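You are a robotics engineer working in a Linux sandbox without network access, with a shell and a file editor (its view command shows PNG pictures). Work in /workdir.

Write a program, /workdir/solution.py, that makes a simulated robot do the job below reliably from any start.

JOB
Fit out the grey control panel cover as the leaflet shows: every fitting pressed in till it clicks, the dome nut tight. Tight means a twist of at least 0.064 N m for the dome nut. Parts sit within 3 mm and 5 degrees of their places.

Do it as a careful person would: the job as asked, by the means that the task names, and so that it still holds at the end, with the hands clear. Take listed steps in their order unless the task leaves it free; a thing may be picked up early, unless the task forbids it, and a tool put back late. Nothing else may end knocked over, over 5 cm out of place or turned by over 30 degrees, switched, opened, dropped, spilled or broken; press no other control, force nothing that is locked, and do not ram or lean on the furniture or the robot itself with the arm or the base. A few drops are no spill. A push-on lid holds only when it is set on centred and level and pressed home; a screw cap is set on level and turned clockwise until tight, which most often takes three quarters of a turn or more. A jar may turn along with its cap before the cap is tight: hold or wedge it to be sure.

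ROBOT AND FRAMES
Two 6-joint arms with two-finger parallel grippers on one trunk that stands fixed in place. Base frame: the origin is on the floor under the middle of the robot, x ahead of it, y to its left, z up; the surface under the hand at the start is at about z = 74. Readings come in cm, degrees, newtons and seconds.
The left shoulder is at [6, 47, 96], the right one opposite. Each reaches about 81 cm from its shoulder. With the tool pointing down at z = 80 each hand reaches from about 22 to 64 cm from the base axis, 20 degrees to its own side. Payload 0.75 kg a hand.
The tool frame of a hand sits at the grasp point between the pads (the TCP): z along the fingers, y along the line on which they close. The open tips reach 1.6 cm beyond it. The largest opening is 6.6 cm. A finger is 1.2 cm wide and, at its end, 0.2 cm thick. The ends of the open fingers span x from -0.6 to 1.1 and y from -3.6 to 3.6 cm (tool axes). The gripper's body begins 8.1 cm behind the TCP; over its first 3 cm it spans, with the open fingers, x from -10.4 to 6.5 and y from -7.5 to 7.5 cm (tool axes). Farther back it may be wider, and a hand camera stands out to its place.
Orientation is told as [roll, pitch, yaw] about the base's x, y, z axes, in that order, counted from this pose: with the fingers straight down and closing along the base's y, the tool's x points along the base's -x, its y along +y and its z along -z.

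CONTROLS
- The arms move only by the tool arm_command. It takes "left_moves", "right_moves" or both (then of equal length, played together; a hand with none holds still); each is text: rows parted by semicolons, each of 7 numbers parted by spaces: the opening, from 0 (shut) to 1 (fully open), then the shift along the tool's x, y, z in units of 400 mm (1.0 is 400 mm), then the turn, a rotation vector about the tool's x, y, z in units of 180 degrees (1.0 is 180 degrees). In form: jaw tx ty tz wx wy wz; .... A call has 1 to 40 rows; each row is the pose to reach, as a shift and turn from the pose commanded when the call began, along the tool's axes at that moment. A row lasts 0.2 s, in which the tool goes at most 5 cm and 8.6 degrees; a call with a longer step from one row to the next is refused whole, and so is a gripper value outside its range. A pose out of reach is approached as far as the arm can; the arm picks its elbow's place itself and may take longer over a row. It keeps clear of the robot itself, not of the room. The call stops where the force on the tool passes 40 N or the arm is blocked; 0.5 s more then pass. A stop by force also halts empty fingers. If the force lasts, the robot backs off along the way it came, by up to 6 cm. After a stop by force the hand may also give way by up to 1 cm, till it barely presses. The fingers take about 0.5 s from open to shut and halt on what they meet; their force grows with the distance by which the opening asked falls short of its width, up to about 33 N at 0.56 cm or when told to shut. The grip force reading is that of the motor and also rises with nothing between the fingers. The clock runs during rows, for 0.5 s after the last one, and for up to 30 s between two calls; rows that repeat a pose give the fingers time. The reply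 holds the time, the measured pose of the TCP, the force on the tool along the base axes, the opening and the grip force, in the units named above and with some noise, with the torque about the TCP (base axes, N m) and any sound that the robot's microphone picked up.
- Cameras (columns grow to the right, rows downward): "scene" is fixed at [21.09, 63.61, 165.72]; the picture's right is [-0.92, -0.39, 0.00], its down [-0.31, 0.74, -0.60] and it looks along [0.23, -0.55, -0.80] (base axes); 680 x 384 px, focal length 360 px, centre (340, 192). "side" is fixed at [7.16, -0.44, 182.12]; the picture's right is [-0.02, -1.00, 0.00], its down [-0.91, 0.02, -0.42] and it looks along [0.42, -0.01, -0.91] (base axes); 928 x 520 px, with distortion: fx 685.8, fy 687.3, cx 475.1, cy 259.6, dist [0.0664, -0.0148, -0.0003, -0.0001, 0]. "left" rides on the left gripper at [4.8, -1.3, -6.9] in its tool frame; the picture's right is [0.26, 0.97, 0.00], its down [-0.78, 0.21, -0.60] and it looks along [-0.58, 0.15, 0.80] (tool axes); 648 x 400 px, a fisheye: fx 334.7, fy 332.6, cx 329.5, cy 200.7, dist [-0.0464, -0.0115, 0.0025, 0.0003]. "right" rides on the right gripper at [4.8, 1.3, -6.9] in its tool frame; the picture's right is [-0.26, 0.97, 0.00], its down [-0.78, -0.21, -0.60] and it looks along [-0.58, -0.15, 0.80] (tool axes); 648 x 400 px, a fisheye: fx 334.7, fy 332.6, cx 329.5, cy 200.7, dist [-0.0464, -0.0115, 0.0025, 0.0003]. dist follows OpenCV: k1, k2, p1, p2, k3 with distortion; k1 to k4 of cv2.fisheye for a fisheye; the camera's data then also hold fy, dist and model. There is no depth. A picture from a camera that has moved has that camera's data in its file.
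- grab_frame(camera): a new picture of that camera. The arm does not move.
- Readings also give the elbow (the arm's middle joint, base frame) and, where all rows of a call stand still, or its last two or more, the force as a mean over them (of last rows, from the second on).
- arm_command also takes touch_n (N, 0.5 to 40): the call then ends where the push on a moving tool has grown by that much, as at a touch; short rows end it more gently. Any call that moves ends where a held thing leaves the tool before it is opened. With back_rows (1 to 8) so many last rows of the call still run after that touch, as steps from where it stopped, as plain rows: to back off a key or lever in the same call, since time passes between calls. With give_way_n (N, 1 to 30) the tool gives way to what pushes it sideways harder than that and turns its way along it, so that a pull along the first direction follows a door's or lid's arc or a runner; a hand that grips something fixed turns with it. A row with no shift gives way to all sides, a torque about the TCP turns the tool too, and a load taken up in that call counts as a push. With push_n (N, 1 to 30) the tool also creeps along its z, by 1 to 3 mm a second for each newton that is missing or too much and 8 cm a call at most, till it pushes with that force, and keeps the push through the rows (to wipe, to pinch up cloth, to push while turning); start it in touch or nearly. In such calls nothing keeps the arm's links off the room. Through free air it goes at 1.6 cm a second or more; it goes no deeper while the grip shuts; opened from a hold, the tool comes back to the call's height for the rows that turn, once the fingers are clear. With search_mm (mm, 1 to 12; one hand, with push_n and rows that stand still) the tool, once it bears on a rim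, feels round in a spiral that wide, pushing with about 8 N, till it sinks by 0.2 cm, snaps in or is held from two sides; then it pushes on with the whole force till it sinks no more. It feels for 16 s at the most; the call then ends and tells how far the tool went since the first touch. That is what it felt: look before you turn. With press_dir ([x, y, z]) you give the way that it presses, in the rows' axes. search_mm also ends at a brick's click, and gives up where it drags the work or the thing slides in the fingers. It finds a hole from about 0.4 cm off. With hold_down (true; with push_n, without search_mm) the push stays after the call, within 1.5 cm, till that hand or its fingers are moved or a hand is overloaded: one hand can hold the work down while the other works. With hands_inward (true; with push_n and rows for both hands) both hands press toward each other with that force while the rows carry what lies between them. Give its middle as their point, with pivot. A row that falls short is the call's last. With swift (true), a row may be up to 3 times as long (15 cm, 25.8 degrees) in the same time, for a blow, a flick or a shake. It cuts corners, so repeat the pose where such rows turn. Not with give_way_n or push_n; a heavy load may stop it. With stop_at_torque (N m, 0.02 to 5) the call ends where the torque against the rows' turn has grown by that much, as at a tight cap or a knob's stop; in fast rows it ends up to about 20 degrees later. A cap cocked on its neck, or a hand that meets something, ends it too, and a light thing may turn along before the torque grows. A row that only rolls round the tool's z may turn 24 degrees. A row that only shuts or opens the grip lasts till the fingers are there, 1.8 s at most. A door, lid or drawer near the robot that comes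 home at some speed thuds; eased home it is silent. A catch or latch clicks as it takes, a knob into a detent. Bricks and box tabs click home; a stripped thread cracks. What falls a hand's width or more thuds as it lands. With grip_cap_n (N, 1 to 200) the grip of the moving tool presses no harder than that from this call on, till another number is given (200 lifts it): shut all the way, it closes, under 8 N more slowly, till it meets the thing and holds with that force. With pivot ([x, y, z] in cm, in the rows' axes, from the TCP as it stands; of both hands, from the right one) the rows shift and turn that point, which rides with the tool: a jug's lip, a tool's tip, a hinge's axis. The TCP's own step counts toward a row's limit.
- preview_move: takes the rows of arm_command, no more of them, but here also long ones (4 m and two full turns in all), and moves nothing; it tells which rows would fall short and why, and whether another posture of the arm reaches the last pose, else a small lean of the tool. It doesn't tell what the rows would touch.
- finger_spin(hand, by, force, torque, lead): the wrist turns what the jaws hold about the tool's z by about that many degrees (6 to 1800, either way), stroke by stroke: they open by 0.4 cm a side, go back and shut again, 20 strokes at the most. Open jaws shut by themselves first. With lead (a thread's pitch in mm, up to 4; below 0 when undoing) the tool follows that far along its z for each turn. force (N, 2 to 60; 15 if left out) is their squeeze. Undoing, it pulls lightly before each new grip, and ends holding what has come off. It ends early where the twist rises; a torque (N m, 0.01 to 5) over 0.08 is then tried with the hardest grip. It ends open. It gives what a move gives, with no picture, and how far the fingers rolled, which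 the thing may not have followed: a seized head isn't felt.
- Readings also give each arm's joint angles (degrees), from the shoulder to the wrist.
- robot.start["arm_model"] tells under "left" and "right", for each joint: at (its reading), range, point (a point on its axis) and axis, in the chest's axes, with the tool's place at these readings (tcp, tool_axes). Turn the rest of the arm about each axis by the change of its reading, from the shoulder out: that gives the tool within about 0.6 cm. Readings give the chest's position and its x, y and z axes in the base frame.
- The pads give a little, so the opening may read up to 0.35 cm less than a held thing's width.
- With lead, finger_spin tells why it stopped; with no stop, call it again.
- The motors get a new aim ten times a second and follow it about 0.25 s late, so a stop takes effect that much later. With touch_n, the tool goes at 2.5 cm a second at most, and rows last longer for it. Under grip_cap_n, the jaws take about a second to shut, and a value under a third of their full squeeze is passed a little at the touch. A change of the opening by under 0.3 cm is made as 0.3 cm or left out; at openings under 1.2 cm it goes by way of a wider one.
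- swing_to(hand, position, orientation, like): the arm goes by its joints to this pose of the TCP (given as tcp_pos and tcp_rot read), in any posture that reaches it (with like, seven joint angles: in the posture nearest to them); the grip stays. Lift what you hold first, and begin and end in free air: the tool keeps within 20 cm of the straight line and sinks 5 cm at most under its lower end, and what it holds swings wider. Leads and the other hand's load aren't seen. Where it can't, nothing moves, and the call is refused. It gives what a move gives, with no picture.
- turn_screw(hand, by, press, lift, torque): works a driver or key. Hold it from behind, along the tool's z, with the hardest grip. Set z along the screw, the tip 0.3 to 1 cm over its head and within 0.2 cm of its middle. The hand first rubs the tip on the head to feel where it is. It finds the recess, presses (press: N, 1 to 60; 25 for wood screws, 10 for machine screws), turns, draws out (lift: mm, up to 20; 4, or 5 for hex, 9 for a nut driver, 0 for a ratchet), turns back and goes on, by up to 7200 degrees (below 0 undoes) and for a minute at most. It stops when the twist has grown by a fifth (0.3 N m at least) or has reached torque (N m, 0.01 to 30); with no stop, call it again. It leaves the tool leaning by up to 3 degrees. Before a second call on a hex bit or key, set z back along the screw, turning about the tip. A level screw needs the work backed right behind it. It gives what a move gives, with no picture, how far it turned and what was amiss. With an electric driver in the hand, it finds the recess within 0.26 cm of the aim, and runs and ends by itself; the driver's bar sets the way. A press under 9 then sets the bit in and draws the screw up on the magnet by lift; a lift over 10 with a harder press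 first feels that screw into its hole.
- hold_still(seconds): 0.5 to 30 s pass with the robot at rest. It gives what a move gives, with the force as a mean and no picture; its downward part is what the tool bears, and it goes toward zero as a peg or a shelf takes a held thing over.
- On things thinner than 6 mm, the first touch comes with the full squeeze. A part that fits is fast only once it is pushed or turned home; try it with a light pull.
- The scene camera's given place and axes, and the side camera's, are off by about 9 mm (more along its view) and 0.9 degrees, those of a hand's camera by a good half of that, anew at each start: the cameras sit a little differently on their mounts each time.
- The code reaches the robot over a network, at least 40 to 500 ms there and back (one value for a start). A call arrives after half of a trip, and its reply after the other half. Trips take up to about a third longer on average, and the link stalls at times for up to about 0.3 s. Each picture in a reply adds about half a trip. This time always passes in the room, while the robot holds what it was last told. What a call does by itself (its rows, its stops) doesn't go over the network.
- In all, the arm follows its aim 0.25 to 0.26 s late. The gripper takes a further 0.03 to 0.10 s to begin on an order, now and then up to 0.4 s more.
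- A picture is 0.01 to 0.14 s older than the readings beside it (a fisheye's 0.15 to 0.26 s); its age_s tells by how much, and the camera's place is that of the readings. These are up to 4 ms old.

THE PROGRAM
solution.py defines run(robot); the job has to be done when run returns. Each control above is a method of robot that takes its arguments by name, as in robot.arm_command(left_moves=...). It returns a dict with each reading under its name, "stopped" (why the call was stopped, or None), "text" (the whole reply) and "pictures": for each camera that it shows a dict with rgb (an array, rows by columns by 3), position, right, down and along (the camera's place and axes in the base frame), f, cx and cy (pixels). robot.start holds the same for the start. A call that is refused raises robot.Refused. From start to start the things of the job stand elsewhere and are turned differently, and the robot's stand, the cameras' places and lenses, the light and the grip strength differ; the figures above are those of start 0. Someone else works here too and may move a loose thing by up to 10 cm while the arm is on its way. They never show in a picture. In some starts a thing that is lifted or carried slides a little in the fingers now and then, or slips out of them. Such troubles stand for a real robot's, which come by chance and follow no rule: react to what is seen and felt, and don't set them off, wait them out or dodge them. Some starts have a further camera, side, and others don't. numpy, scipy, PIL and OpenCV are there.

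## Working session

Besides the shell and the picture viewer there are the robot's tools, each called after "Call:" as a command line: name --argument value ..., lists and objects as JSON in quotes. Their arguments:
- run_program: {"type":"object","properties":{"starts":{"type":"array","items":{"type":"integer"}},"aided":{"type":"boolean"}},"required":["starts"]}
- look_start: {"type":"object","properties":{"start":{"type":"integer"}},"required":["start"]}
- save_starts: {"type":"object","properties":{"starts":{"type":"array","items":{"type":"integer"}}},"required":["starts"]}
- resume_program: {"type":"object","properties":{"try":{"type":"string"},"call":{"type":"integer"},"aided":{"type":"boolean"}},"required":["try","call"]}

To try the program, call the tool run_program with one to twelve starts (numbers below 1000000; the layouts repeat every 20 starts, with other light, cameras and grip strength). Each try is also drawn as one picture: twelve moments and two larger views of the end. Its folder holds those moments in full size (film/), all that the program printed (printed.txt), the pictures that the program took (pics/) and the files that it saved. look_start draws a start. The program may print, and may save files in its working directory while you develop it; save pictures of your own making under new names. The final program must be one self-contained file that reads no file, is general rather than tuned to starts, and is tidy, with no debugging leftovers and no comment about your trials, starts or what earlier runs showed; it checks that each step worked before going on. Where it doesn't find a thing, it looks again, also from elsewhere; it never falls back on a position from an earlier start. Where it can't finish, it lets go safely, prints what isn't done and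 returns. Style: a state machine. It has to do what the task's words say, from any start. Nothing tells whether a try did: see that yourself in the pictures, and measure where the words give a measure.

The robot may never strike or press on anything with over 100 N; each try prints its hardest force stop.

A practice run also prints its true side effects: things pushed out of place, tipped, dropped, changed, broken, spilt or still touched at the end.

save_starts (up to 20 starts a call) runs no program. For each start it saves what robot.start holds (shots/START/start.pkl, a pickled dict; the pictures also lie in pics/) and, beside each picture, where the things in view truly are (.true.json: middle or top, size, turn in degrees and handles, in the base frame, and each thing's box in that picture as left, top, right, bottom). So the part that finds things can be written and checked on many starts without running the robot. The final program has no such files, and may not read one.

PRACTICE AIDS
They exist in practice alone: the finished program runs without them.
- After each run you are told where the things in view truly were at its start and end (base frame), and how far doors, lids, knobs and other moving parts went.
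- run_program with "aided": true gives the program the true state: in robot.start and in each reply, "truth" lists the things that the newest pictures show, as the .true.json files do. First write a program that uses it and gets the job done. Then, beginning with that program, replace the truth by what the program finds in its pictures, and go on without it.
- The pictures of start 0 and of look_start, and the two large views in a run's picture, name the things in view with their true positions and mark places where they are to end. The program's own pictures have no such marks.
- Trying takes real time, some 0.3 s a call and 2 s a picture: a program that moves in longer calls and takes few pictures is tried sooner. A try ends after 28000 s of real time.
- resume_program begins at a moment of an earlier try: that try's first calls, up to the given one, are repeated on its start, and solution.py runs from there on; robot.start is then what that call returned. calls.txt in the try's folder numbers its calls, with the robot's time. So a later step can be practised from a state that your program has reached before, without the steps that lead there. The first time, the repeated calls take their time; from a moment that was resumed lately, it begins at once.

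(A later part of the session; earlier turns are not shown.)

```bash
cd /workdir; cat src/c_vision.py src/f_bench.py
```

```text
# ------------------------------------------------------------------ vision
# A body is a list of convex patches with a pose in the camera's frame. Its
# outlines are drawn, the matching colour steps are sought across them in the
# picture, and the pose is bent until both agree.

HIDDEN = -1                                  # label of pixels that tell nothing


class Picture:
    def __init__(self, data):
        self.data = data
        self.rgb = data["rgb"].astype(np.float32)
        self.height, self.width = self.rgb.shape[:2]
        axes = np.column_stack([data["right"], data["down"], data["along"]])
        self.pose = frame(Rotation.from_matrix(axes).as_matrix(), data["position"])
        self.fisheye = data.get("model") == "fisheye"
        self.focal = np.array([data["f"], data.get("fy", data["f"])])
        self.centre = np.array([data["cx"], data["cy"]]) - 0.5
        self.gain = np.ones(3)               # colour cast and exposure
        self._blurred = {}

    def blurred(self, sigma):
        if sigma not in self._blurred:
            self._blurred[sigma] = cv2.GaussianBlur(self.rgb, (0, 0), sigma)
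        return self._blurred[sigma]

    def project(self, points):
        """Pixels of points given in the camera's frame."""
        xy, z = points[..., :2], points[..., 2]
        k = self.data.get("dist")
        if self.fisheye:
            r = np.maximum(np.hypot(xy[..., 0], xy[..., 1]), 1e-9)
            a = np.minimum(np.arctan2(r, z), 1.9)
            a2 = a * a
            xy = xy * (a * (1 + a2 * (k[0] + a2 * (k[1] + a2 * (k[2] + a2 * k[3])))) / r)[..., None]
        else:
            xy = xy / np.maximum(z, 1.0)[..., None]
            if k is not None:
                r2 = np.minimum((xy * xy).sum(-1), 1.5)
                xy = xy * (1 + r2 * (k[0] + r2 * (k[1] + r2 * k[4])))[..., None]
        return self.centre + self.focal * xy

    def hidden(self, masks):
        """The pixels under the masks: polygons, each with a margin (px)."""
        covered = np.zeros((self.height, self.width), np.uint8)
        for polygon, margin in masks:
            polygon = np.round(polygon * 8).astype(np.int32)
            cv2.fillPoly(covered, [polygon], 1, shift=3)
            cv2.polylines(covered, [polygon], True, 1, 2 * margin + 1, shift=3)
        return covered > 0

    def inside(self, pixels, margin=3):
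        ok = ((pixels >= margin) & (pixels <= (self.width - 1 - margin, self.height - 1 - margin))).all(-1)
        if self.fisheye:
            ok &= np.linalg.norm(pixels - self.centre, axis=-1) < 0.98 * self.focal[0]
        return ok


def sample(image, pixels):
    pixels = pixels.astype(np.float32)
    return cv2.remap(image, pixels[..., 0], pixels[..., 1], cv2.INTER_LINEAR,
                     borderMode=cv2.BORDER_REPLICATE)


def outline(points, eye, spacing):
    """Points along the outline of a convex patch as seen from the eye, with
    the two corners and the fraction that each is interpolated from."""
    rays = points - eye
    flat = rays[:, :2] / np.maximum(np.abs(rays[:, 2:]), 0.05)
    first = cv2.convexHull(flat.astype(np.float32), returnPoints=False)[:, 0]
    second = np.roll(first, -1)
    unit = rays / np.linalg.norm(rays, axis=1)[:, None]
    count = np.ceil(np.linalg.norm(unit[second] - unit[first], axis=1) / spacing).astype(int).clip(1)
    side = np.repeat(np.arange(len(first)), count)
    fraction = (np.arange(len(side)) - (np.cumsum(count) - count)[side]) / count[side]
    return first[side], second[side], fraction


class Drawing:
    """The bodies as the camera should see them: a label for each pixel and
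    points along each visible edge. Later bodies cover earlier ones."""

    def __init__(self, picture, bodies, masks=(), alone=False, spacing=5.0):
        """Edges of bodies drawn `alone` are told by their own colour only, whatever lies behind."""
        self.picture, self.labels = picture, np.zeros((picture.height, picture.width), np.int16)
        self.alone = alone
        self.patches, self.owners = [Patch(None, "table")], [-1]
        rims = []
        for index, (patches, pose) in enumerate(bodies):
            eye = inverse(pose)[:3, 3]
            for patch in patches:
                label, fills = len(self.patches), []
                self.patches.append(patch)
                self.owners.append(index)
                for number, points in enumerate(patch.shapes):
                    i, j, f = outline(points, eye, spacing / picture.focal[0])
                    rim = points[i] + (points[j] - points[i]) * f[:, None]
                    pixels = picture.project(apply(pose, rim))
                    fills.append(np.round(pixels * 8).astype(np.int32))
                    rims.append((label, rim, pixels, np.column_stack([np.full(len(i), number), i, j, f])))
                self._fill(fills, label)
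        self.labels[picture.hidden(masks)] = HIDDEN
        self._find_edges(rims)

    def _fill(self, polygons, label):
        """Paints where all the polygons overlap: a bore shows its depth only
        where both of its ends line up."""
        if len(polygons) == 1:
            cv2.fillPoly(self.labels, polygons, label, shift=3)
            return
        count = np.zeros(self.labels.shape, np.uint8)
        for polygon in polygons:
            count += cv2.fillPoly(np.zeros_like(count), [polygon], 1, shift=3)
        self.labels[count == len(polygons)] = label

    def label_at(self, pixels):
        at = np.round(pixels).astype(int)
        return self.labels[at[:, 1].clip(0, self.picture.height - 1), at[:, 0].clip(0, self.picture.width - 1)]

    def _find_edges(self, rims):
        label = np.concatenate([np.full(len(r[1]), r[0]) for r in rims])
        start = np.concatenate([r[2] for r in rims])
        along = np.concatenate([np.roll(r[2], -1, 0) - r[2] for r in rims])
        middle = np.concatenate([(r[1] + np.roll(r[1], -1, 0)) / 2 for r in rims])
        centre = np.concatenate([np.broadcast_to(r[2].mean(0), r[2].shape) for r in rims])
        source = np.concatenate([r[3] for r in rims])
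        pixels = start + along / 2
        length = np.linalg.norm(along, axis=1)
        normal = along[:, ::-1] * (1, -1) / np.maximum(length, 1e-6)[:, None]
        normal *= np.sign(((pixels - centre) * normal).sum(1))[:, None]
        inner, outer = self.label_at(pixels - 1.7 * normal), self.label_at(pixels + 1.7 * normal)
        self.colours = np.array([COLOURS[p.colour] for p in self.patches], np.float32)
        step = self.colours[label] - self.colours[outer]
        trust = np.array([p.trust for p in self.patches])[label] * np.minimum(length / 5.0, 1.0)
        keep = ((inner == label) & (outer != label) & (outer != HIDDEN) & (outer < label) & (trust > 0)
                & (self.label_at(pixels + 4 * normal) != HIDDEN)
                & (self.alone | (np.linalg.norm(step, axis=1) > 28)) & self.picture.inside(pixels))
        self.points, self.pixels, self.normal = middle[keep], pixels[keep], normal[keep]
        self.label, self.step, self.trust = label[keep], step[keep], trust[keep]
        self.owner = np.array(self.owners)[self.label]
        self.source, self.outer = source[keep], outer[keep]

    def learn_colours(self):
        """Takes each patch's colour from the picture, shade included."""
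        for label in np.unique(self.label):
            seen = self.picture.rgb[self.labels == label]
            if len(seen) > 30:
                self.colours[label] = np.median(seen, axis=0) / self.picture.gain

    def contrast(self, inner, outer, index):
        """How much the colours met just inside and outside of edge points look like those edges."""
        if self.alone:
            own = self.colours[self.label[index]][:, None]
            near, far = (np.linalg.norm(rgb - own, axis=2) for rgb in (inner, outer))
            scale = 0.5 * np.linalg.norm(own, axis=2) + 25
            return np.clip(far - near, 0, None) / scale / (1 + (near / (0.5 * far + 0.3 * scale)) ** 4)
        size = np.linalg.norm(self.step[index], axis=1)[:, None]
        slope = np.einsum("nkc,nc->nk", inner - outer, self.step[index] / size)
        agree = slope / (np.linalg.norm(inner - outer, axis=2) + 3.0)
        return np.clip(slope / size, 0, None) * np.clip(agree, 0, 1) ** 2

    def seek(self, reach):
        """How far outward of each edge point the picture shows the expected
        colour step (px), and how clearly (0 to 1)."""
        offsets = np.arange(-reach - 2, reach + 2.01, 0.5)
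        if not len(self.pixels):
            return np.zeros(0), np.zeros(0)
        line = self.pixels[:, None] + offsets[None, :, None] * self.normal[:, None]
        values = sample(self.picture.blurred(0.6), line) / self.picture.gain
        score = self.contrast(values[:, :-4], values[:, 4:], slice(None))
        offsets = offsets[2:-2]
        peak = (score[:, 1:-1] >= score[:, :-2]) & (score[:, 1:-1] > score[:, 2:])
        merit = np.minimum(score[:, 1:-1], 0.5) * peak * (1 - 0.5 * (offsets[1:-1] / (reach + 1)) ** 2)
        best = merit.argmax(1) + 1
        rows = np.arange(len(best))
        a, b, c = score[rows, best - 1], score[rows, best], score[rows, best + 1]
        found = offsets[best] + 0.25 * np.clip((a - c) / np.minimum(a - 2 * b + c, -1e-6), -1, 1)
        clarity = np.clip((b - 0.06) / 0.2, 0, 1) * (merit[rows, best - 1] > 0)
        return found, clarity

    def search(self, pivot, spread):
        """The twist about the pivot that lays the chosen edges best on the
        picture. Each small group of edge points scores every shift nearby;
        twists drawn at random, ever nearer the best, collect those scores."""
        index = np.flatnonzero(self.chosen)
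        index = index[::1 + len(index) // 450]
        cell = np.floor(self.pixels[index] / 70).astype(int) @ (1, 100)
        _, group = np.unique(cell, return_inverse=True)
        member = (group == np.arange(group.max() + 1)[:, None]).astype(np.float32)
        middles = member @ self.seen[index] / member.sum(1)[:, None]
        across = [pixel_jacobian(self.picture, middles, np.array(d, float), pivot) for d in ((1, 0), (0, 1))]
        size_px = np.median(np.linalg.norm(np.hstack(across) * np.tile(spread, 2), axis=1))
        pitch = 2 if size_px < 12 else 3 if size_px < 30 else 4
        half = int(np.clip(2.2 * size_px / pitch, 5, 22))
        image = self.picture.blurred(0.5 * pitch) / self.picture.gain.astype(np.float32)
        grid = np.arange(-half, half + 1) * pitch
        at = self.pixels[index, None] + np.stack(np.meshgrid(grid, grid), -1).reshape(-1, 2)
        span = 0.8 * pitch * self.normal[index, None]
        score = self.contrast(sample(image, at - span), sample(image, at + span), index)
        score = np.minimum(score / 0.42, 1) * self.picture.inside(at, 0)
        maps = ((member * self.trust[index]) @ score).reshape(-1, len(grid), len(grid)).astype(np.float32)
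        rng = np.random.default_rng(0)
        best, rows = np.zeros((1, 6)), np.arange(len(maps))
        for blur, scatter, count in ((1.6, 1.0, 30000), (1.0, 0.35, 15000), (0.6, 0.15, 6000), (0.3, 0.06, 3000)):
            soft = np.pad([cv2.GaussianBlur(m, (0, 0), blur) for m in maps], ((0, 0), (1, 1), (1, 1)))
            twists = np.vstack([best, best[rng.integers(len(best), size=count)]
                                + rng.normal(size=(count, 6)) * scatter * np.asarray(spread)])
            u, v = ((twists @ j.T / pitch + half + 1.5).astype(int).clip(0, 2 * half + 2) for j in across)
            total = soft[rows, v, u].sum(1) * (1 - 0.008 * ((twists / spread) ** 2).sum(1))
            best = twists[np.argsort(-total)[:40]]
        return best[0]

    def measure_gain(self):
        """Sets the picture's colour gain from its large, plain faces."""
        labels = self.labels[::6, ::6]
        plain = np.array([p.colour in ("cover", "board") for p in self.patches] + [False])[labels]
        if plain.sum() > 40:
            ratio = self.picture.rgb[::6, ::6][plain] / self.colours[labels[plain]]
            self.picture.gain = np.clip(np.median(ratio, axis=0), 0.4, 1.6)


def pixel_jacobian(picture, points, normal, pivot):
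    """How far each point moves along its normal (px) for a small twist about
    the pivot frame; the points and the pivot are in the camera's frame."""
    base = picture.project(points)
    slope = np.stack([((picture.project(points + 1e-3 * axis) - base) * normal).sum(1) * 1e3
                      for axis in pivot[:3, :3].T], 1)
    local = apply(inverse(pivot), points)
    return np.hstack([slope, np.cross(local, slope) * math.pi / 180])


def fit(picture, bodies, moving, pivot, spread, masks=(), reaches=(10, 5, 3, 2), coarse=False, alone=False):
    """Moves the bodies numbered in `moving` as one until they match the picture.

    `spread` is how far they are thought to be off, as a twist about `pivot`.
    Returns the motion (camera frame), the covariance of that twist and
    the final drawing, whose `score` is the share of their edges that was confirmed.
    """
    motion, weight = np.eye(4), np.diag(1 / np.asarray(spread, float) ** 2)
    information = weight

    def draw():
        moved = [(p, motion @ pose if i in moving else pose) for i, (p, pose) in enumerate(bodies)]
        result = Drawing(picture, moved, masks, alone)
        if alone:
            result.learn_colours()
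        result.chosen = np.isin(result.owner, moving)
        poses = np.array([pose for _, pose in moved])[result.owner]
        result.seen = np.einsum("nij,nj->ni", poses[:, :3, :3], result.points) + poses[:, :3, 3]
        return result

    def solve(jacobian, offset, trust, scale):
        prior = to_twist(inverse(pivot) @ motion @ pivot)
        twist = np.zeros(6)
        for soften in (4.0, 2.0, 1.0, 1.0):
            w = trust / (1 + ((offset - jacobian @ twist) / (scale * soften)) ** 2) ** 2
            normal_matrix = (jacobian.T * w) @ jacobian / 4.0 + weight
            twist = np.linalg.solve(normal_matrix, (jacobian.T * w) @ offset / 4.0 - weight @ prior)
        return pivot @ from_twist(prior + twist) @ inverse(pivot), normal_matrix

    drawing = draw()
    drawing.measure_gain()
    if coarse and drawing.chosen.sum() > 8:
        motion = pivot @ from_twist(drawing.search(pivot, spread)) @ inverse(pivot)
        drawing = draw()
        drawing.measure_gain()
    for reach in reaches:
        use = drawing.chosen
        if use.sum() > 5:
            offset, clarity = drawing.seek(reach)
            jacobian = pixel_jacobian(picture, drawing.seen[use], drawing.normal[use], pivot)
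            motion, information = solve(jacobian, offset[use], (drawing.trust * clarity)[use], 0.7 + 0.25 * reach)
            drawing = draw()
    drawing.offset, drawing.clarity = drawing.seek(3)
    drawing.matched = (np.abs(drawing.offset) < 1.6) & (drawing.clarity > 0.3)
    trust = drawing.trust * drawing.chosen
    drawing.score = (trust * drawing.matched).sum() / (trust.sum() + 1.0)
    return motion, np.linalg.inv(information), drawing


def silhouettes(picture, patches, pose, margin):
    """Masks that hide a body, given in the camera's frame, from a fit."""
    masks = []
    for patch in patches:
        points = apply(pose, patch.shapes[0])
        i, j, f = outline(points, np.zeros(3), 0.03)
        masks.append((picture.project(points[i] + (points[j] - points[i]) * f[:, None]), margin))
    return masks


def tint(rgb):
    """Hue and brightness, scaled so that a step of 1 is a clear difference."""
    rgb = np.maximum(rgb, 0) + 6.0
    total = rgb.sum(-1, keepdims=True)
    return np.concatenate([rgb / total / 0.05, np.log(total) / 0.45], -1).astype(np.float32)


class TopView:
    """A picture laid on a level plane: rows run along x and columns along y."""

    def __init__(self, picture, camera, height, masks=(), pitch=0.4, x=(20, 90), y=(-60, 65)):
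        self.corner, self.pitch = np.array([x[0], y[0]], float), pitch
        xs, ys = np.meshgrid(np.arange(*x, pitch), np.arange(*y, pitch), indexing="ij")
        points = apply(inverse(camera), np.stack([xs, ys, np.full_like(xs, height)], -1))
        pixels = picture.project(points)
        hidden = picture.hidden(masks).astype(np.float32)
        self.valid = picture.inside(pixels) & (points[..., 2] > 1) & (sample(hidden, pixels) == 0)
        self.rgb = sample(picture.blurred(1.0), pixels)
        green = self.valid & (self.rgb[..., 1] > 1.04 * self.rgb[..., [0, 2]].max(-1))
        if green.sum() > 50:
            self.rgb /= np.median(self.rgb[green], axis=0) / COLOURS["table"]

    def find(self, patches, yaws, radius=26.0):
        """Where a body's colours match best: x, y, yaw."""
        half = int(radius / self.pitch)
        names = sorted({p.colour for p in patches if "side" not in p.colour})
        seen = tint(self.rgb)
        evidence = [(np.exp(-0.5 * ((seen - tint(np.array(COLOURS[n]))) ** 2).sum(-1) / 1.7) - 0.3) * self.valid
                    for n in names]
        size = [cv2.getOptimalDFTSize(n + 2 * half) for n in self.valid.shape]
        spectra = [np.fft.rfft2(e, size) for e in evidence]
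        best = (-np.inf,)
        for yaw in yaws:
            labels = np.full((2 * half + 1,) * 2, -1, np.int16)
            for patch in patches:
                if patch.colour in names:
                    flat = half - apply(level(0, 0, 0, yaw), patch.shapes[0])[:, 1::-1] / self.pitch
                    hull = cv2.convexHull(np.round(flat * 8).astype(np.int32))
                    cv2.fillPoly(labels, [hull], names.index(patch.colour), shift=3)
            areas = [labels == i for i in range(len(names))]
            total = sum(s * np.fft.rfft2(a / math.sqrt(a.sum() + 20), size) for s, a in zip(spectra, areas))
            score = np.fft.irfft2(total, size)[half:half + self.valid.shape[0], half:half + self.valid.shape[1]]
            at = np.unravel_index(score.argmax(), score.shape)
            best = max(best, (score[at], *(self.corner + self.pitch * np.array(at)), yaw))
        return best[1:]
# --------------------------------------------------------------- the bench

TABLE, BOARD_TOP, COVER_TOP = 74.0, 76.2, 79.25
OUTWARD = {"left": 1, "right": -1}


class View:
    """A picture from a hand's camera, with that hand's fingers masked."""

    def __init__(self, robot, arm):
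        self.picture = Picture(robot.grab_frame(camera=arm.side)["pictures"][arm.side])
        self.arm, self.hand = arm, arm.pose
        self.masks = [] if arm.mount is None else silhouettes(self.picture, fingers(arm.opening), arm.mount, 3)

    @property
    def camera(self):
        return self.hand @ inverse(self.arm.mount)


class Bench:
    """What is known of the work: where the boards, the cover and the fittings are."""

    def __init__(self, robot):
        self.robot, self.survey = robot, Survey()
        self.arms = {side: Arm(robot, side, self.survey) for side in ("left", "right")}
        self.parts = [Fitting(*entry) for entry in KIT]

    def on(self, carrier):
        return [part for part in self.parts if part.carrier == carrier]

    def where(self, part):
        return part.pose if part.carrier == "table" else self.survey.place(part.carrier) @ part.pose

    def bodies(self, carrier, eye):
        """A board or the cover and the fittings on it, the farthest from the eye first."""
        base = BOARDS.get(carrier) or COVER + [
            Patch([apply(part.seat, HOLES[part.kind])], "dark") for part in self.parts if part.kind not in STANDS_ON]
        parts = sorted(self.on(carrier), key=lambda p: -round(math.dist(p.pose[:2, 3], eye[:2])))
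        return [(base, np.eye(4))] + [(part.looks, part.pose) for part in parts], parts

    def calibrate(self, view):
        """Finds how the camera sits on its hand from the outlines of the fingers."""
        arm, best = view.arm, (0.0, None)
        given = inverse(view.picture.pose) @ arm.reading
        for depth in (0.0, 0.8, -0.8, 1.6, -1.6):
            guess = shift(z=depth) @ given
            motion, _, drawing = fit(view.picture, [(fingers(arm.opening), guess)], [0], np.eye(4),
                                     (0.4, 0.4, 0.6, 0.4, 0.4, 0.4), reaches=(14, 10, 7, 5, 3, 2), coarse=True)
            best = max(best, (drawing.score, motion @ guess), key=lambda entry: entry[0])
            if best[0] > 0.85:
                break
        if best[0] > 0.7:
            arm.mount = best[1]
            view.masks = silhouettes(view.picture, fingers(arm.opening), arm.mount, 3)
        return best[0] > 0.7

    def search(self, view, carrier):
        """Seeks a board or the cover anywhere in a picture, and notes its rough place."""
        if carrier == "cover":
            height, x, y, yaws = COVER_TOP, (30, 72), (-25, 35), range(-20, 21, 5)
        else:
            height, x, y, yaws = BOARD_TOP, (20, 90), sorted((0, 70 * OUTWARD[carrier])), range(-60, 61, 5)
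        bodies, _ = self.bodies(carrier, np.zeros(3))
        top = TopView(view.picture, view.camera, height, view.masks, x=x, y=y)
        x, y, yaw = top.find([p for patches, pose in bodies for p in placed(patches, pose)], yaws)
        return level(x, y, height, yaw)

    def measure(self, view, carrier, guess=None, masks=()):
        """The pose of a board or the cover as this view shows it, or None.
        The survey learns from it. A guess stands for a thing that is not yet known."""
        arm, to_camera = view.arm, inverse(view.camera)
        if guess is None:
            pose, spread = self.survey.place(carrier), 1.5 * self.survey.spread(arm, carrier)
            pivot = shift(*apply(view.hand, FINGERTIP))
        else:
            pose, spread = guess, np.array([1.0, 1.0, 1.2, 3.0, 3.0, 3.0])
            pivot = shift(*apply(guess, (-7, 6 * OUTWARD[carrier], 0) if carrier in BOARDS else (0, 0, 0)))
        bodies, _ = self.bodies(carrier, apply(inverse(pose), view.camera[:3, 3]))
        bodies = [(patches, to_camera @ pose @ own) for patches, own in bodies]
        for coarse in (spread[:3].max() > 0.3, True):
            motion, covariance, drawing = fit(view.picture, bodies, range(len(bodies)), to_camera @ pivot, spread,
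                                              list(view.masks) + list(masks), coarse=coarse)
            view.drawing = drawing
            if drawing.score > 0.6:
                break
            spread = np.maximum(2 * spread, (0.6, 0.6, 0.6, 1.5, 1.5, 1.5))
        else:
            return None
        seen = inverse(arm.mount) @ motion @ to_camera @ pose
        if guess is not None:
            self.survey.locate(carrier, (*guess[:3, 3], yaw_of(guess)), (5.0, 5.0, 0.3, 10.0))
            arms = np.cross(pivot[:3, 3] - apply(view.hand, FINGERTIP), np.eye(3)).T * math.pi / 180
            carry = np.block([[np.eye(3), arms], [np.zeros((3, 3)), np.eye(3)]])
            covariance = carry @ covariance @ carry.T
        self.survey.loosen(carrier, 0.04)
        view.surprise = self.survey.surprise(arm, carrier, seen, covariance)
        if view.surprise > 6:
            self.survey.loosen(carrier, 2.0)
            if self.survey.surprise(arm, carrier, seen, covariance) > 6:
                return None
        self.survey.update(arm, carrier, seen, covariance)
        view.hand = arm.pose
        return view.hand @ seen

    def refine(self, view, part, base, spread, coarse=False):
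        """Fits one fitting alone, on a board or the cover whose pose is known.
        Returns its pose and how well it matched."""
        to_camera = inverse(view.camera)
        bodies, parts = self.bodies(part.carrier, apply(inverse(base), view.camera[:3, 3]))
        bodies = [(patches, to_camera @ base @ own) for patches, own in bodies]
        index = 1 + parts.index(part)
        motion, _, view.drawing = fit(view.picture, bodies, [index], bodies[index][1], spread, view.masks,
                                      reaches=(6, 4, 3, 2), coarse=coarse)
        return view.camera @ motion @ bodies[index][1], view.drawing.score

    def in_hand(self, view, part, spread):
        """Fits the held fitting. Returns its pose in the hand and how well it matched."""
        mount = view.arm.mount
        motion, _, view.drawing = fit(view.picture, [(part.whole, mount @ part.pose)], [0], mount @ shift(*FINGERTIP),
                                      spread, view.masks, reaches=(6, 4, 3, 2), coarse=True, alone=True)
        return inverse(mount) @ motion @ mount @ part.pose, view.drawing.score

    def loose(self, view, part, spread):
        """Fits a fitting that is on nothing known. Returns its pose and how well it matched."""
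        pose = inverse(view.camera) @ part.pose
        pivot = inverse(view.camera) @ shift(*part.pose[:3, 3])
        motion, _, view.drawing = fit(view.picture, [(part.whole, pose)], [0], pivot, spread, view.masks,
                                      reaches=(6, 4, 3, 2), coarse=True, alone=True)
        return view.camera @ motion @ pose, view.drawing.score
```

```bash
cd /workdir; cat src/e_kit.py lg.sh lb.sh tr.py; nproc
```

```text
# ---------------------------------------------------------------- fittings

# Half sizes where the fingers take a fitting (one for a round one), its height, the length of its peg,
# and how far from its middle two fingertips can press on it.
Size = namedtuple("Size", "half height peg rim")
SIZES = {
    "rivet": Size((0.8,), 1.0, 1.3, 0.1), "grommet": Size((1.35,), 1.0, 0.9, 0.95),
    "collar": Size((2.2,), 0.9, 0.8, 1.55), "red lamp": Size((0.95,), 1.6, 1.2, 0.35),
    "yellow lamp": Size((0.95,), 1.6, 1.2, 0.35), "green lamp": Size((0.95,), 1.6, 1.2, 0.35),
    "stop button": Size((1.6,), 1.8, 1.3, 0.5), "key": Size((1.2, 1.6), 1.3, 1.35, 0.3),
    "gland": Size((1.3, 1.3), 1.9, 1.2, 0.55), "grille": Size((2.0, 2.8), 1.0, 1.0, 0.9),
    "bezel": Size((2.8, 4.5), 1.0, 1.0, 2.2), "window": Size((2.1, 3.75), 0.7, 1.35, 0.9),
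    "nut": Size((1.37, 1.19), 1.8, 0.0, 0.0),
}
STANDS_ON = {"nut": "gland", "stop button": "collar", "window": "bezel"}
SEAT_HEIGHT = {"nut": 0.95, "stop button": 0.9, "window": 1.0}


class Fitting:
    def __init__(self, step, kind, board, pocket, hole):
        self.step, self.kind, self.size, self.looks = step, kind, SIZES[kind], LOOKS[kind]
        self.carrier, self.pose = board, shift(*pocket)      # what it is on, and where on that
        self.seat = shift(*hole, SEAT_HEIGHT.get(kind, 0.0))
        self.whole = (peg(kind, self.size.peg) if self.size.peg else []) + self.looks
        self.round = len(self.size.half) == 1
        self.done = False
        self.failures = 0


# The hand's heading and lean in the fitting's frame, where its tips are, how wide the thing is there, a cost.
Grasp = namedtuple("Grasp", "heading lean tip width cost")


def grasps(part):
    """The ways to take an upright fitting. A round one may be turned at will."""
    half = part.size.half
    for lean in range(-35, 41, 5):
        height = 0.2 + 0.5 * abs(math.sin(math.radians(lean))) + (0.35 if part.kind == "stop button" else 0.0)
        if part.kind == "collar":
            for heading in range(0, 360, 10):
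                yield Grasp(heading, lean, (0, 0, height), 2 * half[0], 0.0)
        elif part.round:
            yield Grasp(0, lean, (0, 0, height), 2 * half[0], 0.0)
        elif part.kind == "nut":
            for heading in range(0, 360, 60) if lean == 0 else ():
                yield Grasp(heading, 0, turn(2, heading) @ (FINGERTIP[0], 0, 0.3), 2 * half[1], 0.0)
        elif part.kind == "bezel":
            for (heading, ahead), end in itertools.product(((0, 1), (180, -1)), (1, -1)):
                yield Grasp(heading, lean, (ahead * lean / 75, end * 3.835, height), 1.29, 0.0)
        elif part.kind == "window":
            for heading, along in itertools.product((90, 270), (0, 1.3, -1.3, 2.4, -2.4)):
                yield Grasp(heading, lean, (0, along, height), 2 * half[0], along ** 2 / 3)
        else:
            for heading, across in ((0, 1), (90, 0), (180, 1), (270, 0)):
                yield Grasp(heading, lean, (0, 0, height), 2 * half[across], 0.3 * half[across])


def hand_on(pose, grasp):
    return pose @ leaning(grasp.heading, grasp.lean, grasp.tip)


def strain(side, pose):
    """How awkward a tool pose is for an arm; infinite beyond its reach."""
    q, reach = backward(side, pose), stretch(side, pose)
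    if reach > 59.6 or q[4] < 12 or abs(q[5]) > 163 or abs(q[3]) > 110:
        return math.inf
    outward, lever, _ = turn(2, -q[0]) @ pose[:3, 2] * HAND
    lean = math.degrees(math.acos(-pose[2, 2]))
    return ((max(reach - 55, 0) / 2) ** 2 + (max(25 - q[4], 0) / 8) ** 2 + (lever / 5) ** 2 + (lean / 20) ** 2
            + (min(outward, 0) / 3) ** 2)


def turns(part):
    """The turns about its own axis with which a fitting may be seated."""
    period = {"gland": 90, "nut": 60, "collar": 360}.get(part.kind, 10 if part.round else 360)
    return [level(0, 0, 0, yaw) for yaw in range(0, 360, period)]


Plan = namedtuple("Plan", "cost side grasp source target")


def plan_move(part, sides, source, target):
    """The easiest arm and grasp to take a fitting from one pose to another.
    `source` and `target` of the plan are the turns to give those poses."""
    best = Plan(math.inf, None, None, None, None)
    for side, grasp in itertools.product(sides, grasps(part)):
        ends = []
        for pose, choices in ((source, turns(part) if part.round else [np.eye(4)]), (target, turns(part))):
            hands = [hand_on(pose @ choice, grasp) for choice in choices]
            ends.append([(cost, backward(side, hand)[5], choice) for hand, choice in zip(hands, choices)
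                         if (cost := strain(side, hand)) < 30])
        for first, second in itertools.product(*ends):
            cost = (grasp.cost + (min(grasp.lean + 15, 0) / 7) ** 2 + first[0] + second[0]
                    + (abs(first[1] - second[1]) + abs(first[1])) / 200)
            if cost < best.cost:
                best = Plan(cost, side, grasp, first[2], second[2])
    return best


def plan_push(part, sides, seat):
    """The easiest arm and grasp to press on a fitting with both fingertips."""
    best = Plan(math.inf, None, None, np.eye(4), np.eye(4))
    for side, heading, lean in itertools.product(sides, range(0, 360, 10), range(-35, 36, 5)):
        width = 2 * part.size.rim / (max(abs(math.sin(math.radians(heading))), 0.1) if part.kind == "bezel" else 1)
        low_corner = turn(2, heading)[:, 0] * 0.5 * math.copysign(min(abs(lean) / 10, 1), lean)
        grasp = Grasp(heading, lean, low_corner + (0, 0, part.size.height + 0.5 * abs(math.sin(math.radians(lean)))),
                      max(width - 0.2, 0.0), 0.0)
        hand = hand_on(seat, grasp)
        cost = strain(side, hand) + (max(stretch(side, hand) - 53, 0) / 2) ** 2 + abs(backward(side, hand)[5]) / 60
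        if width < 6.0 and cost < best.cost:
            best = best._replace(cost=cost, side=side, grasp=grasp)
    return best
#!/bin/bash
# compact log: lg.sh run [from-call]
sed -e 's/np.float64//g; s/arm_command//; s/grab_frame.*/pic/; s/  */ /g; s/\([0-9]\.[0-9][0-9]\)[0-9]\{4,\}/\1/g; s/\[ /[/g; s/ w=[0-9]*//' runs/$1/dev.txt | grep -v -e 'stops so far' -e '>> stopped' | awk -v from=${2:-0} -v to=${3:-99999} '/^#/{n=substr($1,2)+0} n>=from && n<=to' | cut -c1-${W:-200}
#!/bin/bash
# brief log: notes only, each with the number of the last call
./lg.sh "$@" | grep -v -e '^ ==' -e '^ board 0.[6-9]' -e '^ slip' -e '^ down' -e '^ home' -e 'heard: snap' -e '^ calib' -e '^ cover 0.[7-9]' | sed 's/Grasp(heading=//; s/, tip=.*width=/ w/; s/, cost.*skew=/ sk/' | awk '/^#/{n=$1; if ($0 ~ /STOP|finger_spin/) print; next} {print n $0}'
# truth of things whose name contains a word, when it changes: tr.py RUN word [from to]
import sys,pickle
h=pickle.load(open('runs/%s/hist.pkl'%sys.argv[1],'rb')); lo,hi=(int(sys.argv[3]),int(sys.argv[4])) if len(sys.argv)>3 else (0,9999)
seen=set(); out=[]
for n,name,kw,rep in h:
    now=set()
    for t in rep.get('truth',[]):
        if sys.argv[2] in t['name']:
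            s=t['name']+' '+str([t.get(k) for k in ('centre','yaw','tilt')]); now.add(s)
            if s not in seen and lo<=n<=hi: out.append('%d %s'%(n,s))
    if now: seen=now
print('\n'.join(out[:45]))
2
```

Call:
run_program --starts '[0,1,2,3,7,10,15,17]' --aided true

```text
start 0: the program ran to its end; ended at 998 s after 425 calls; force stops 0; side effects: none; picture: runs/016_start0/film.png
truly, at the start (base frame, cm): stop collar middle [51.7, -39.4, 76.2], turned -89.0 degrees; display bezel middle [58.4, 46.4, 76.2], turned -90.0 degrees; vent grille middle [58.4, 35.9, 76.2], turned -90.0 degrees; vent grille middle [59.4, -27.0, 76.2], turned -89.0 degrees; lamp lens middle [52.3, -25.6, 76.4], turned -89.0 degrees; lamp lens middle [51.3, 34.5, 76.4], turned -90.0 degrees; lamp lens middle [51.4, 40.0, 76.4], turned -90.0 degrees; push key middle [46.0, 35.5, 76.2], turned -90.0 degrees; push key middle [47.1, -26.8, 76.2], turned -89.0 degrees; rubber grommet middle [51.4, 47.0, 76.2], turned -90.0 degrees; rubber grommet middle [52.5, -31.6, 76.2], turned -89.0 degrees; cable gland middle [45.7, 42.0, 76.5], turned -90.0 degrees; push rivet middle [41.0, 35.0, 76.0], turned -90.0 degrees; push rivet middle [40.9, 40.0, 76.0], turned -90.0 degrees; push rivet middle [42.0, -26.4, 76.0], turned -89.0 degrees; push rivet middle [42.2, -31.4, 76.0], turned -89.0 degrees
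truly, at the end (base frame, cm): stop collar middle [48.1, -4.1, 79.2], turned -85.0 degrees; display bezel middle [58.6, 4.9, 79.2], turned -90.0 degrees; vent grille middle [58.6, 14.4, 79.2], turned -90.0 degrees; vent grille middle [58.6, -4.6, 79.2], turned -90.0 degrees; lamp lens middle [52.6, 9.4, 79.4], turned -30.0 degrees; lamp lens middle [52.6, 4.9, 79.4], turned -121.0 degrees; lamp lens middle [52.6, 0.4, 79.4], turned -141.0 degrees; push key middle [47.0, 7.6, 79.2], turned -90.0 degrees; push key middle [21.8, 15.0, 75.6], turned -12.0 degrees; rubber grommet middle [53.2, 18.4, 79.3], turned -120.0 degrees; rubber grommet middle [53.2, -8.6, 79.3], turned -73.0 degrees; cable gland middle [48.0, 13.9, 79.6], turned -90.0 degrees; push rivet middle [61.0, 19.7, 79.1], turned -100.0 degrees; push rivet middle [45.4, 19.7, 79.1], turned -110.0 degrees; push rivet middle [61.0, -9.9, 79.1], turned -70.0 degrees; push rivet middle [45.4, -9.9, 79.1], turned -70.0 degrees
crashed

start 1: the program ran to its end; ended at 728 s after 341 calls; force stops 1, the hardest at 40 N; side effects: none; picture: runs/016_start1/film.png
truly, at the start (base frame, cm): stop collar middle [47.5, -37.2, 76.2], turned -98.0 degrees; display bezel middle [50.0, 46.8, 76.2], turned -79.0 degrees; vent grille middle [52.0, 36.5, 76.2], turned -79.0 degrees; vent grille middle [57.2, -26.3, 76.2], turned -98.0 degrees; lamp lens middle [50.5, -23.8, 76.4], turned -98.0 degrees; lamp lens middle [45.5, 33.6, 76.4], turned -79.0 degrees; lamp lens middle [44.4, 39.0, 76.4], turned -79.0 degrees; push key middle [40.1, 33.6, 76.2], turned -79.0 degrees; push key middle [45.1, -24.0, 76.2], turned -98.0 degrees; rubber grommet middle [43.0, 45.9, 76.2], turned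 -79.0 degrees; rubber grommet middle [49.6, -29.7, 76.2], turned -98.0 degrees; cable gland middle [38.4, 39.9, 76.5], turned -79.0 degrees; push rivet middle [35.3, 32.1, 76.0], turned -79.0 degrees; push rivet middle [34.1, 36.9, 76.0], turned -79.0 degrees; push rivet middle [40.2, -22.8, 76.0], turned -98.0 degrees; push rivet middle [39.5, -27.7, 76.0], turned -98.0 degrees
truly, at the end (base frame, cm): stop collar middle [48.1, -4.0, 79.2], turned -86.0 degrees; display bezel middle [58.7, 5.0, 79.2], turned -90.0 degrees; vent grille middle [58.7, 14.5, 79.2], turned -89.0 degrees; vent grille middle [58.7, -4.5, 79.2], turned -90.0 degrees; lamp lens middle [52.7, 9.5, 79.4], turned -40.0 degrees; lamp lens middle [52.7, 5.0, 79.4], turned -100.0 degrees; lamp lens middle [52.7, 0.5, 79.4], turned -89.0 degrees; push key middle [47.1, 7.6, 79.2], turned -90.0 degrees; push key middle [47.1, 2.4, 79.3], turned -89.0 degrees; rubber grommet middle [53.3, 18.5, 79.3], turned -107.0 degrees; rubber grommet middle [53.3, -8.5, 79.3], turned -73.0 degrees; cable gland middle [48.1, 14.0, 79.6], turned -91.0 degrees; push rivet middle [61.1, 19.8, 79.1], turned -79.0 degrees; push rivet middle [46.1, 26.7, 74.8], turned 178.0 degrees; push rivet middle [61.1, -9.8, 79.1], turned -80.0 degrees; push rivet middle [45.5, -9.8, 79.1], turned -91.0 degrees
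crashed

start 2: the program ran to its end; ended at 706 s after 346 calls; force stops 0; side effects: none; picture: runs/016_start2/film.png
truly, at the start (base frame, cm): stop collar middle [54.1, -33.5, 76.2], turned -91.0 degrees; display bezel middle [55.1, 43.2, 76.2], turned -88.0 degrees; vent grille middle [55.5, 32.7, 76.2], turned -88.0 degrees; vent grille middle [62.2, -21.4, 76.2], turned -91.0 degrees; lamp lens middle [55.3, -19.8, 76.4], turned -91.0 degrees; lamp lens middle [48.5, 31.0, 76.4], turned -88.0 degrees; lamp lens middle [48.3, 36.5, 76.4], turned -88.0 degrees; push key middle [43.2, 31.8, 76.2], turned -88.0 degrees; push key middle [49.9, -20.8, 76.2], turned -91.0 degrees; rubber grommet middle [48.0, 43.5, 76.2], turned -88.0 degrees; rubber grommet middle [55.2, -25.8, 76.2], turned -91.0 degrees; cable gland middle [42.5, 38.3, 76.5], turned -88.0 degrees; push rivet middle [38.2, 31.1, 76.0], turned -88.0 degrees; push rivet middle [37.8, 36.1, 76.0], turned -88.0 degrees; push rivet middle [45.0, -20.2, 76.0], turned -91.0 degrees; push rivet middle [44.9, -25.2, 76.0], turned -91.0 degrees
truly, at the end (base frame, cm): stop collar middle [25.6, -14.8, 74.8], turned -116.0 degrees; display bezel middle [58.7, 5.0, 79.2], turned -90.0 degrees; vent grille middle [58.8, 14.5, 79.2], turned -90.0 degrees; vent grille middle [58.7, -4.5, 79.2], turned -90.0 degrees; lamp lens middle [52.8, 9.5, 79.4], turned -40.0 degrees; lamp lens middle [52.7, 5.0, 79.4], turned -110.0 degrees; lamp lens middle [52.7, 0.5, 79.4], turned -108.0 degrees; push key middle [47.1, 7.6, 79.2], turned -90.0 degrees; push key middle [47.1, 2.4, 79.2], turned -90.0 degrees; rubber grommet middle [53.4, 18.5, 79.3], turned -118.0 degrees; rubber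 grommet middle [53.3, -8.5, 79.3], turned -72.0 degrees; cable gland middle [48.2, 14.0, 79.6], turned -91.0 degrees; push rivet middle [61.2, 19.8, 79.1], turned -91.0 degrees; push rivet middle [45.6, 19.9, 79.1], turned -99.0 degrees; push rivet middle [61.1, -9.8, 79.1], turned -81.0 degrees; push rivet middle [45.5, -9.7, 79.1], turned -79.0 degrees
crashed

start 3: the program ran to its end; ended at 844 s after 381 calls; force stops 0; side effects: none; picture: runs/016_start3/film.png
truly, at the start (base frame, cm): stop collar middle [55.8, -36.5, 76.2], turned -83.0 degrees; display bezel middle [59.7, 42.8, 76.2], turned -92.0 degrees; vent grille middle [59.3, 32.3, 76.2], turned -92.0 degrees; vent grille middle [62.3, -23.4, 76.2], turned -83.0 degrees; lamp lens middle [55.2, -22.8, 76.4], turned -83.0 degrees; lamp lens middle [52.3, 31.0, 76.4], turned -92.0 degrees; lamp lens middle [52.5, 36.5, 76.4], turned -92.0 degrees; push key middle [47.0, 32.2, 76.2], turned -92.0 degrees; push key middle [50.1, -24.4, 76.2], turned -83.0 degrees; rubber grommet middle [52.7, 43.5, 76.2], turned -92.0 degrees; rubber grommet middle [55.9, -28.7, 76.2], turned -83.0 degrees; cable gland middle [46.8, 38.7, 76.5], turned -92.0 degrees; push rivet middle [42.0, 31.9, 76.0], turned -92.0 degrees; push rivet middle [42.0, 36.9, 76.0], turned -92.0 degrees; push rivet middle [45.0, -24.5, 76.0], turned -83.0 degrees; push rivet middle [45.6, -29.4, 76.0], turned -83.0 degrees
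truly, at the end (base frame, cm): stop collar middle [48.1, -4.0, 79.2], turned -90.0 degrees; display bezel middle [58.7, 5.0, 79.2], turned -90.0 degrees; vent grille middle [58.7, 14.5, 79.2], turned -90.0 degrees; vent grille middle [58.7, -4.5, 79.2], turned -90.0 degrees; lamp lens middle [52.7, 9.5, 79.4], turned -30.0 degrees; lamp lens middle [52.7, 5.0, 79.4], turned -103.0 degrees; lamp lens middle [52.7, 0.5, 79.4], turned -130.0 degrees; push key middle [47.1, 7.6, 79.2], turned -90.0 degrees; push key middle [47.1, 2.4, 79.2], turned -90.0 degrees; rubber grommet middle [53.3, 18.5, 79.3], turned -119.0 degrees; rubber grommet middle [53.3, -8.5, 79.3], turned -55.0 degrees; cable gland middle [48.1, 14.0, 79.6], turned -90.0 degrees; push rivet middle [61.1, 19.8, 79.1], turned -100.0 degrees; push rivet middle [45.5, 19.8, 79.1], turned -109.0 degrees; push rivet middle [61.1, -9.8, 79.1], turned -61.0 degrees; push rivet middle [19.2, -15.1, 74.8], turned -87.0 degrees

start 7: the program ran to its end; ended at 858 s after 399 calls; force stops 1, the hardest at 40 N; side effects: none; picture: runs/016_start7/film.png
truly, at the start (base frame, cm): stop collar middle [59.8, -36.8, 76.2], turned -93.0 degrees; display bezel middle [59.3, 42.1, 76.2], turned -92.0 degrees; vent grille middle [59.0, 31.6, 76.2], turned -92.0 degrees; vent grille middle [68.5, -25.1, 76.2], turned -93.0 degrees; lamp lens middle [61.6, -23.2, 76.4], turned -93.0 degrees; lamp lens middle [51.9, 30.3, 76.4], turned -92.0 degrees; lamp lens middle [52.1, 35.8, 76.4], turned -92.0 degrees; push key middle [46.7, 31.4, 76.2], turned -92.0 degrees; push key middle [56.2, -23.9, 76.2], turned -93.0 degrees; rubber grommet middle [52.3, 42.8, 76.2], turned -92.0 degrees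; rubber grommet middle [61.2, -29.2, 76.2], turned -93.0 degrees; cable gland middle [46.5, 38.0, 76.5], turned -92.0 degrees; push rivet middle [41.7, 31.1, 76.0], turned -92.0 degrees; push rivet middle [41.6, 36.1, 76.0], turned -92.0 degrees; push rivet middle [51.2, -23.1, 76.0], turned -93.0 degrees; push rivet middle [51.0, -28.1, 76.0], turned -93.0 degrees
truly, at the end (base frame, cm): stop collar middle [48.2, -4.1, 79.2], turned -83.0 degrees; display bezel middle [58.8, 4.9, 79.2], turned -90.0 degrees; vent grille middle [58.8, 14.4, 79.2], turned -89.0 degrees; vent grille middle [58.8, -4.6, 79.2], turned -90.0 degrees; lamp lens middle [52.8, 9.4, 79.4], turned -37.0 degrees; lamp lens middle [52.8, 4.9, 79.4], turned -106.0 degrees; lamp lens middle [52.8, 0.4, 79.4], turned -130.0 degrees; push key middle [47.2, 7.5, 79.2], turned -89.0 degrees; push key middle [47.2, 2.3, 79.2], turned -90.0 degrees; rubber grommet middle [53.4, 18.4, 79.3], turned -120.0 degrees; rubber grommet middle [53.4, -8.6, 79.3], turned -73.0 degrees; cable gland middle [48.2, 13.9, 79.6], turned -90.0 degrees; push rivet middle [61.2, 19.7, 79.1], turned -100.0 degrees; push rivet middle [45.6, 19.7, 79.1], turned -109.0 degrees; push rivet middle [61.2, -9.9, 79.1], turned -81.0 degrees; push rivet middle [45.6, -9.9, 79.1], turned -71.0 degrees
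crashed

start 10: the program ran to its end; ended at 769 s after 312 calls; force stops 0; side effects: none; picture: runs/016_start10/film.png
truly, at the start (base frame, cm): stop collar middle [62.7, -39.1, 76.2], turned -91.0 degrees; display bezel middle [51.1, 50.6, 76.2], turned -65.0 degrees; vent grille middle [55.7, 41.1, 76.2], turned -65.0 degrees; vent grille middle [70.9, -27.0, 76.2], turned -91.0 degrees; lamp lens middle [63.9, -25.5, 76.4], turned -91.0 degrees; lamp lens middle [50.0, 36.7, 76.4], turned -65.0 degrees; lamp lens middle [47.6, 41.7, 76.4], turned -65.0 degrees; push key middle [44.8, 35.4, 76.2], turned -65.0 degrees; push key middle [58.6, -26.4, 76.2], turned -91.0 degrees; rubber grommet middle [44.6, 48.0, 76.2], turned -65.0 degrees; rubber grommet middle [63.8, -31.5, 76.2], turned -91.0 degrees; cable gland middle [41.6, 41.1, 76.5], turned -65.0 degrees; push rivet middle [40.5, 32.8, 76.0], turned -65.0 degrees; push rivet middle [38.1, 37.2, 76.0], turned -65.0 degrees; push rivet middle [53.6, -25.9, 76.0], turned -91.0 degrees; push rivet middle [53.5, -30.9, 76.0], turned -91.0 degrees
truly, at the end (base frame, cm): stop collar middle [48.2, -3.9, 79.2], turned -85.0 degrees; display bezel middle [58.8, 5.1, 79.2], turned -90.0 degrees; vent grille middle [58.8, 14.6, 79.2], turned -89.0 degrees; vent grille middle [58.8, -4.4, 79.2], turned -90.0 degrees; lamp lens middle [37.9, 8.5, 75.4], turned -48.0 degrees; lamp lens middle [52.8, 5.1, 79.4], turned -89.0 degrees; lamp lens middle [52.8, 0.6, 79.4], turned -118.0 degrees; push key middle [47.2, 7.7, 79.2], turned -90.0 degrees; push key middle [47.2, 2.5, 79.2], turned -90.0 degrees; rubber grommet middle [53.4, 18.6, 79.3], turned -96.0 degrees; rubber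 grommet middle [53.4, -8.4, 79.3], turned -73.0 degrees; cable gland middle [48.2, 14.1, 79.6], turned -90.0 degrees; push rivet middle [61.2, 19.9, 79.1], turned -69.0 degrees; push rivet middle [45.6, 19.9, 79.1], turned -79.0 degrees; push rivet middle [61.2, -9.7, 79.1], turned -80.0 degrees; push rivet middle [45.6, -9.7, 79.1], turned -70.0 degrees
crashed

start 15: the program ran to its end; ended at 175 s after 132 calls; force stops 1, the hardest at 40 N; side effects: none; picture: runs/016_start15/film.png
truly, at the start (base frame, cm): stop collar middle [44.9, -39.0, 76.2], turned -91.0 degrees; display bezel middle [69.6, 43.6, 76.2], turned -88.0 degrees; vent grille middle [70.0, 33.2, 76.2], turned -88.0 degrees; vent grille middle [53.1, -26.9, 76.2], turned -91.0 degrees; lamp lens middle [46.1, -25.3, 76.4], turned -91.0 degrees; lamp lens middle [63.0, 31.4, 76.4], turned -88.0 degrees; lamp lens middle [62.8, 36.9, 76.4], turned -88.0 degrees; push key middle [57.7, 32.2, 76.2], turned -88.0 degrees; push key middle [40.8, -26.2, 76.2], turned -91.0 degrees; rubber grommet middle [62.6, 43.9, 76.2], turned -88.0 degrees; rubber grommet middle [46.0, -31.3, 76.2], turned -91.0 degrees; cable gland middle [57.0, 38.7, 76.5], turned -88.0 degrees; push rivet middle [52.7, 31.5, 76.0], turned -88.0 degrees; push rivet middle [52.3, 36.5, 76.0], turned -88.0 degrees; push rivet middle [35.8, -25.7, 76.0], turned -91.0 degrees; push rivet middle [35.7, -30.7, 76.0], turned -91.0 degrees
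truly, at the end (base frame, cm): stop collar middle [46.5, -38.3, 76.2], turned -91.0 degrees; display bezel middle [72.5, 43.1, 76.2], turned -87.0 degrees; vent grille middle [73.1, 32.6, 76.2], turned -87.0 degrees; vent grille middle [54.7, -26.1, 76.2], turned -91.0 degrees; lamp lens middle [47.7, -24.6, 76.4], turned -91.0 degrees; lamp lens middle [66.2, 30.8, 76.4], turned -87.0 degrees; lamp lens middle [66.0, 36.2, 76.4], turned -87.0 degrees; push key middle [60.8, 31.5, 76.2], turned -87.0 degrees; push key middle [42.3, -25.4, 76.2], turned -91.0 degrees; rubber grommet middle [65.6, 43.2, 76.2], turned -87.0 degrees; rubber grommet middle [57.4, -30.7, 77.4], turned -35.0 degrees; cable gland middle [60.1, 37.9, 76.5], turned -87.0 degrees; push rivet middle [55.8, 30.7, 76.0], turned -87.0 degrees; push rivet middle [55.4, 35.7, 76.0], turned -87.0 degrees; push rivet middle [37.4, -24.9, 76.0], turned -91.0 degrees; push rivet middle [37.4, -29.9, 76.0], turned -91.0 degrees

start 17: the program ran to its end; ended at 725 s after 311 calls; force stops 0; side effects: none; picture: runs/016_start17/film.png
truly, at the start (base frame, cm): stop collar middle [60.1, -37.4, 76.2], turned -89.0 degrees; display bezel middle [51.9, 45.9, 76.2], turned -103.0 degrees; vent grille middle [49.6, 35.7, 76.2], turned -103.0 degrees; vent grille middle [68.0, -25.1, 76.2], turned -89.0 degrees; lamp lens middle [61.0, -23.7, 76.4], turned -89.0 degrees; lamp lens middle [42.4, 35.8, 76.4], turned -103.0 degrees; lamp lens middle [43.6, 41.1, 76.4], turned -103.0 degrees; push key middle [37.5, 37.9, 76.2], turned -103.0 degrees; push key middle [55.7, -24.7, 76.2], turned -89.0 degrees; rubber grommet middle [45.2, 47.9, 76.2], turned -103.0 degrees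; rubber grommet middle [61.0, -29.7, 76.2], turned -89.0 degrees; cable gland middle [38.5, 44.3, 76.5], turned -103.0 degrees; push rivet middle [32.5, 38.5, 76.0], turned -103.0 degrees; push rivet middle [33.4, 43.4, 76.0], turned -103.0 degrees; push rivet middle [50.7, -24.3, 76.0], turned -89.0 degrees; push rivet middle [50.7, -29.3, 76.0], turned -89.0 degrees
truly, at the end (base frame, cm): stop collar middle [48.1, -3.9, 79.2], turned -89.0 degrees; display bezel middle [58.6, 5.1, 79.2], turned -90.0 degrees; vent grille middle [58.6, 14.6, 79.2], turned -90.0 degrees; vent grille middle [58.7, -4.4, 79.2], turned -90.0 degrees; lamp lens middle [27.1, -0.5, 75.4], turned -49.0 degrees; lamp lens middle [52.6, 5.1, 79.4], turned -129.0 degrees; lamp lens middle [52.6, 0.6, 79.4], turned -160.0 degrees; push key middle [47.0, 7.6, 79.2], turned -89.0 degrees; push key middle [47.0, 2.4, 79.2], turned -90.0 degrees; rubber grommet middle [53.2, 18.6, 79.3], turned -131.0 degrees; rubber grommet middle [53.3, -8.4, 79.3], turned -72.0 degrees; cable gland middle [48.0, 14.1, 79.6], turned -179.0 degrees; push rivet middle [61.0, 19.9, 79.1], turned -148.0 degrees; push rivet middle [45.4, 19.9, 79.1], turned -129.0 degrees; push rivet middle [61.1, -9.7, 79.1], turned -80.0 degrees; push rivet middle [45.5, -9.7, 79.1], turned -70.0 degrees
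crashed
```

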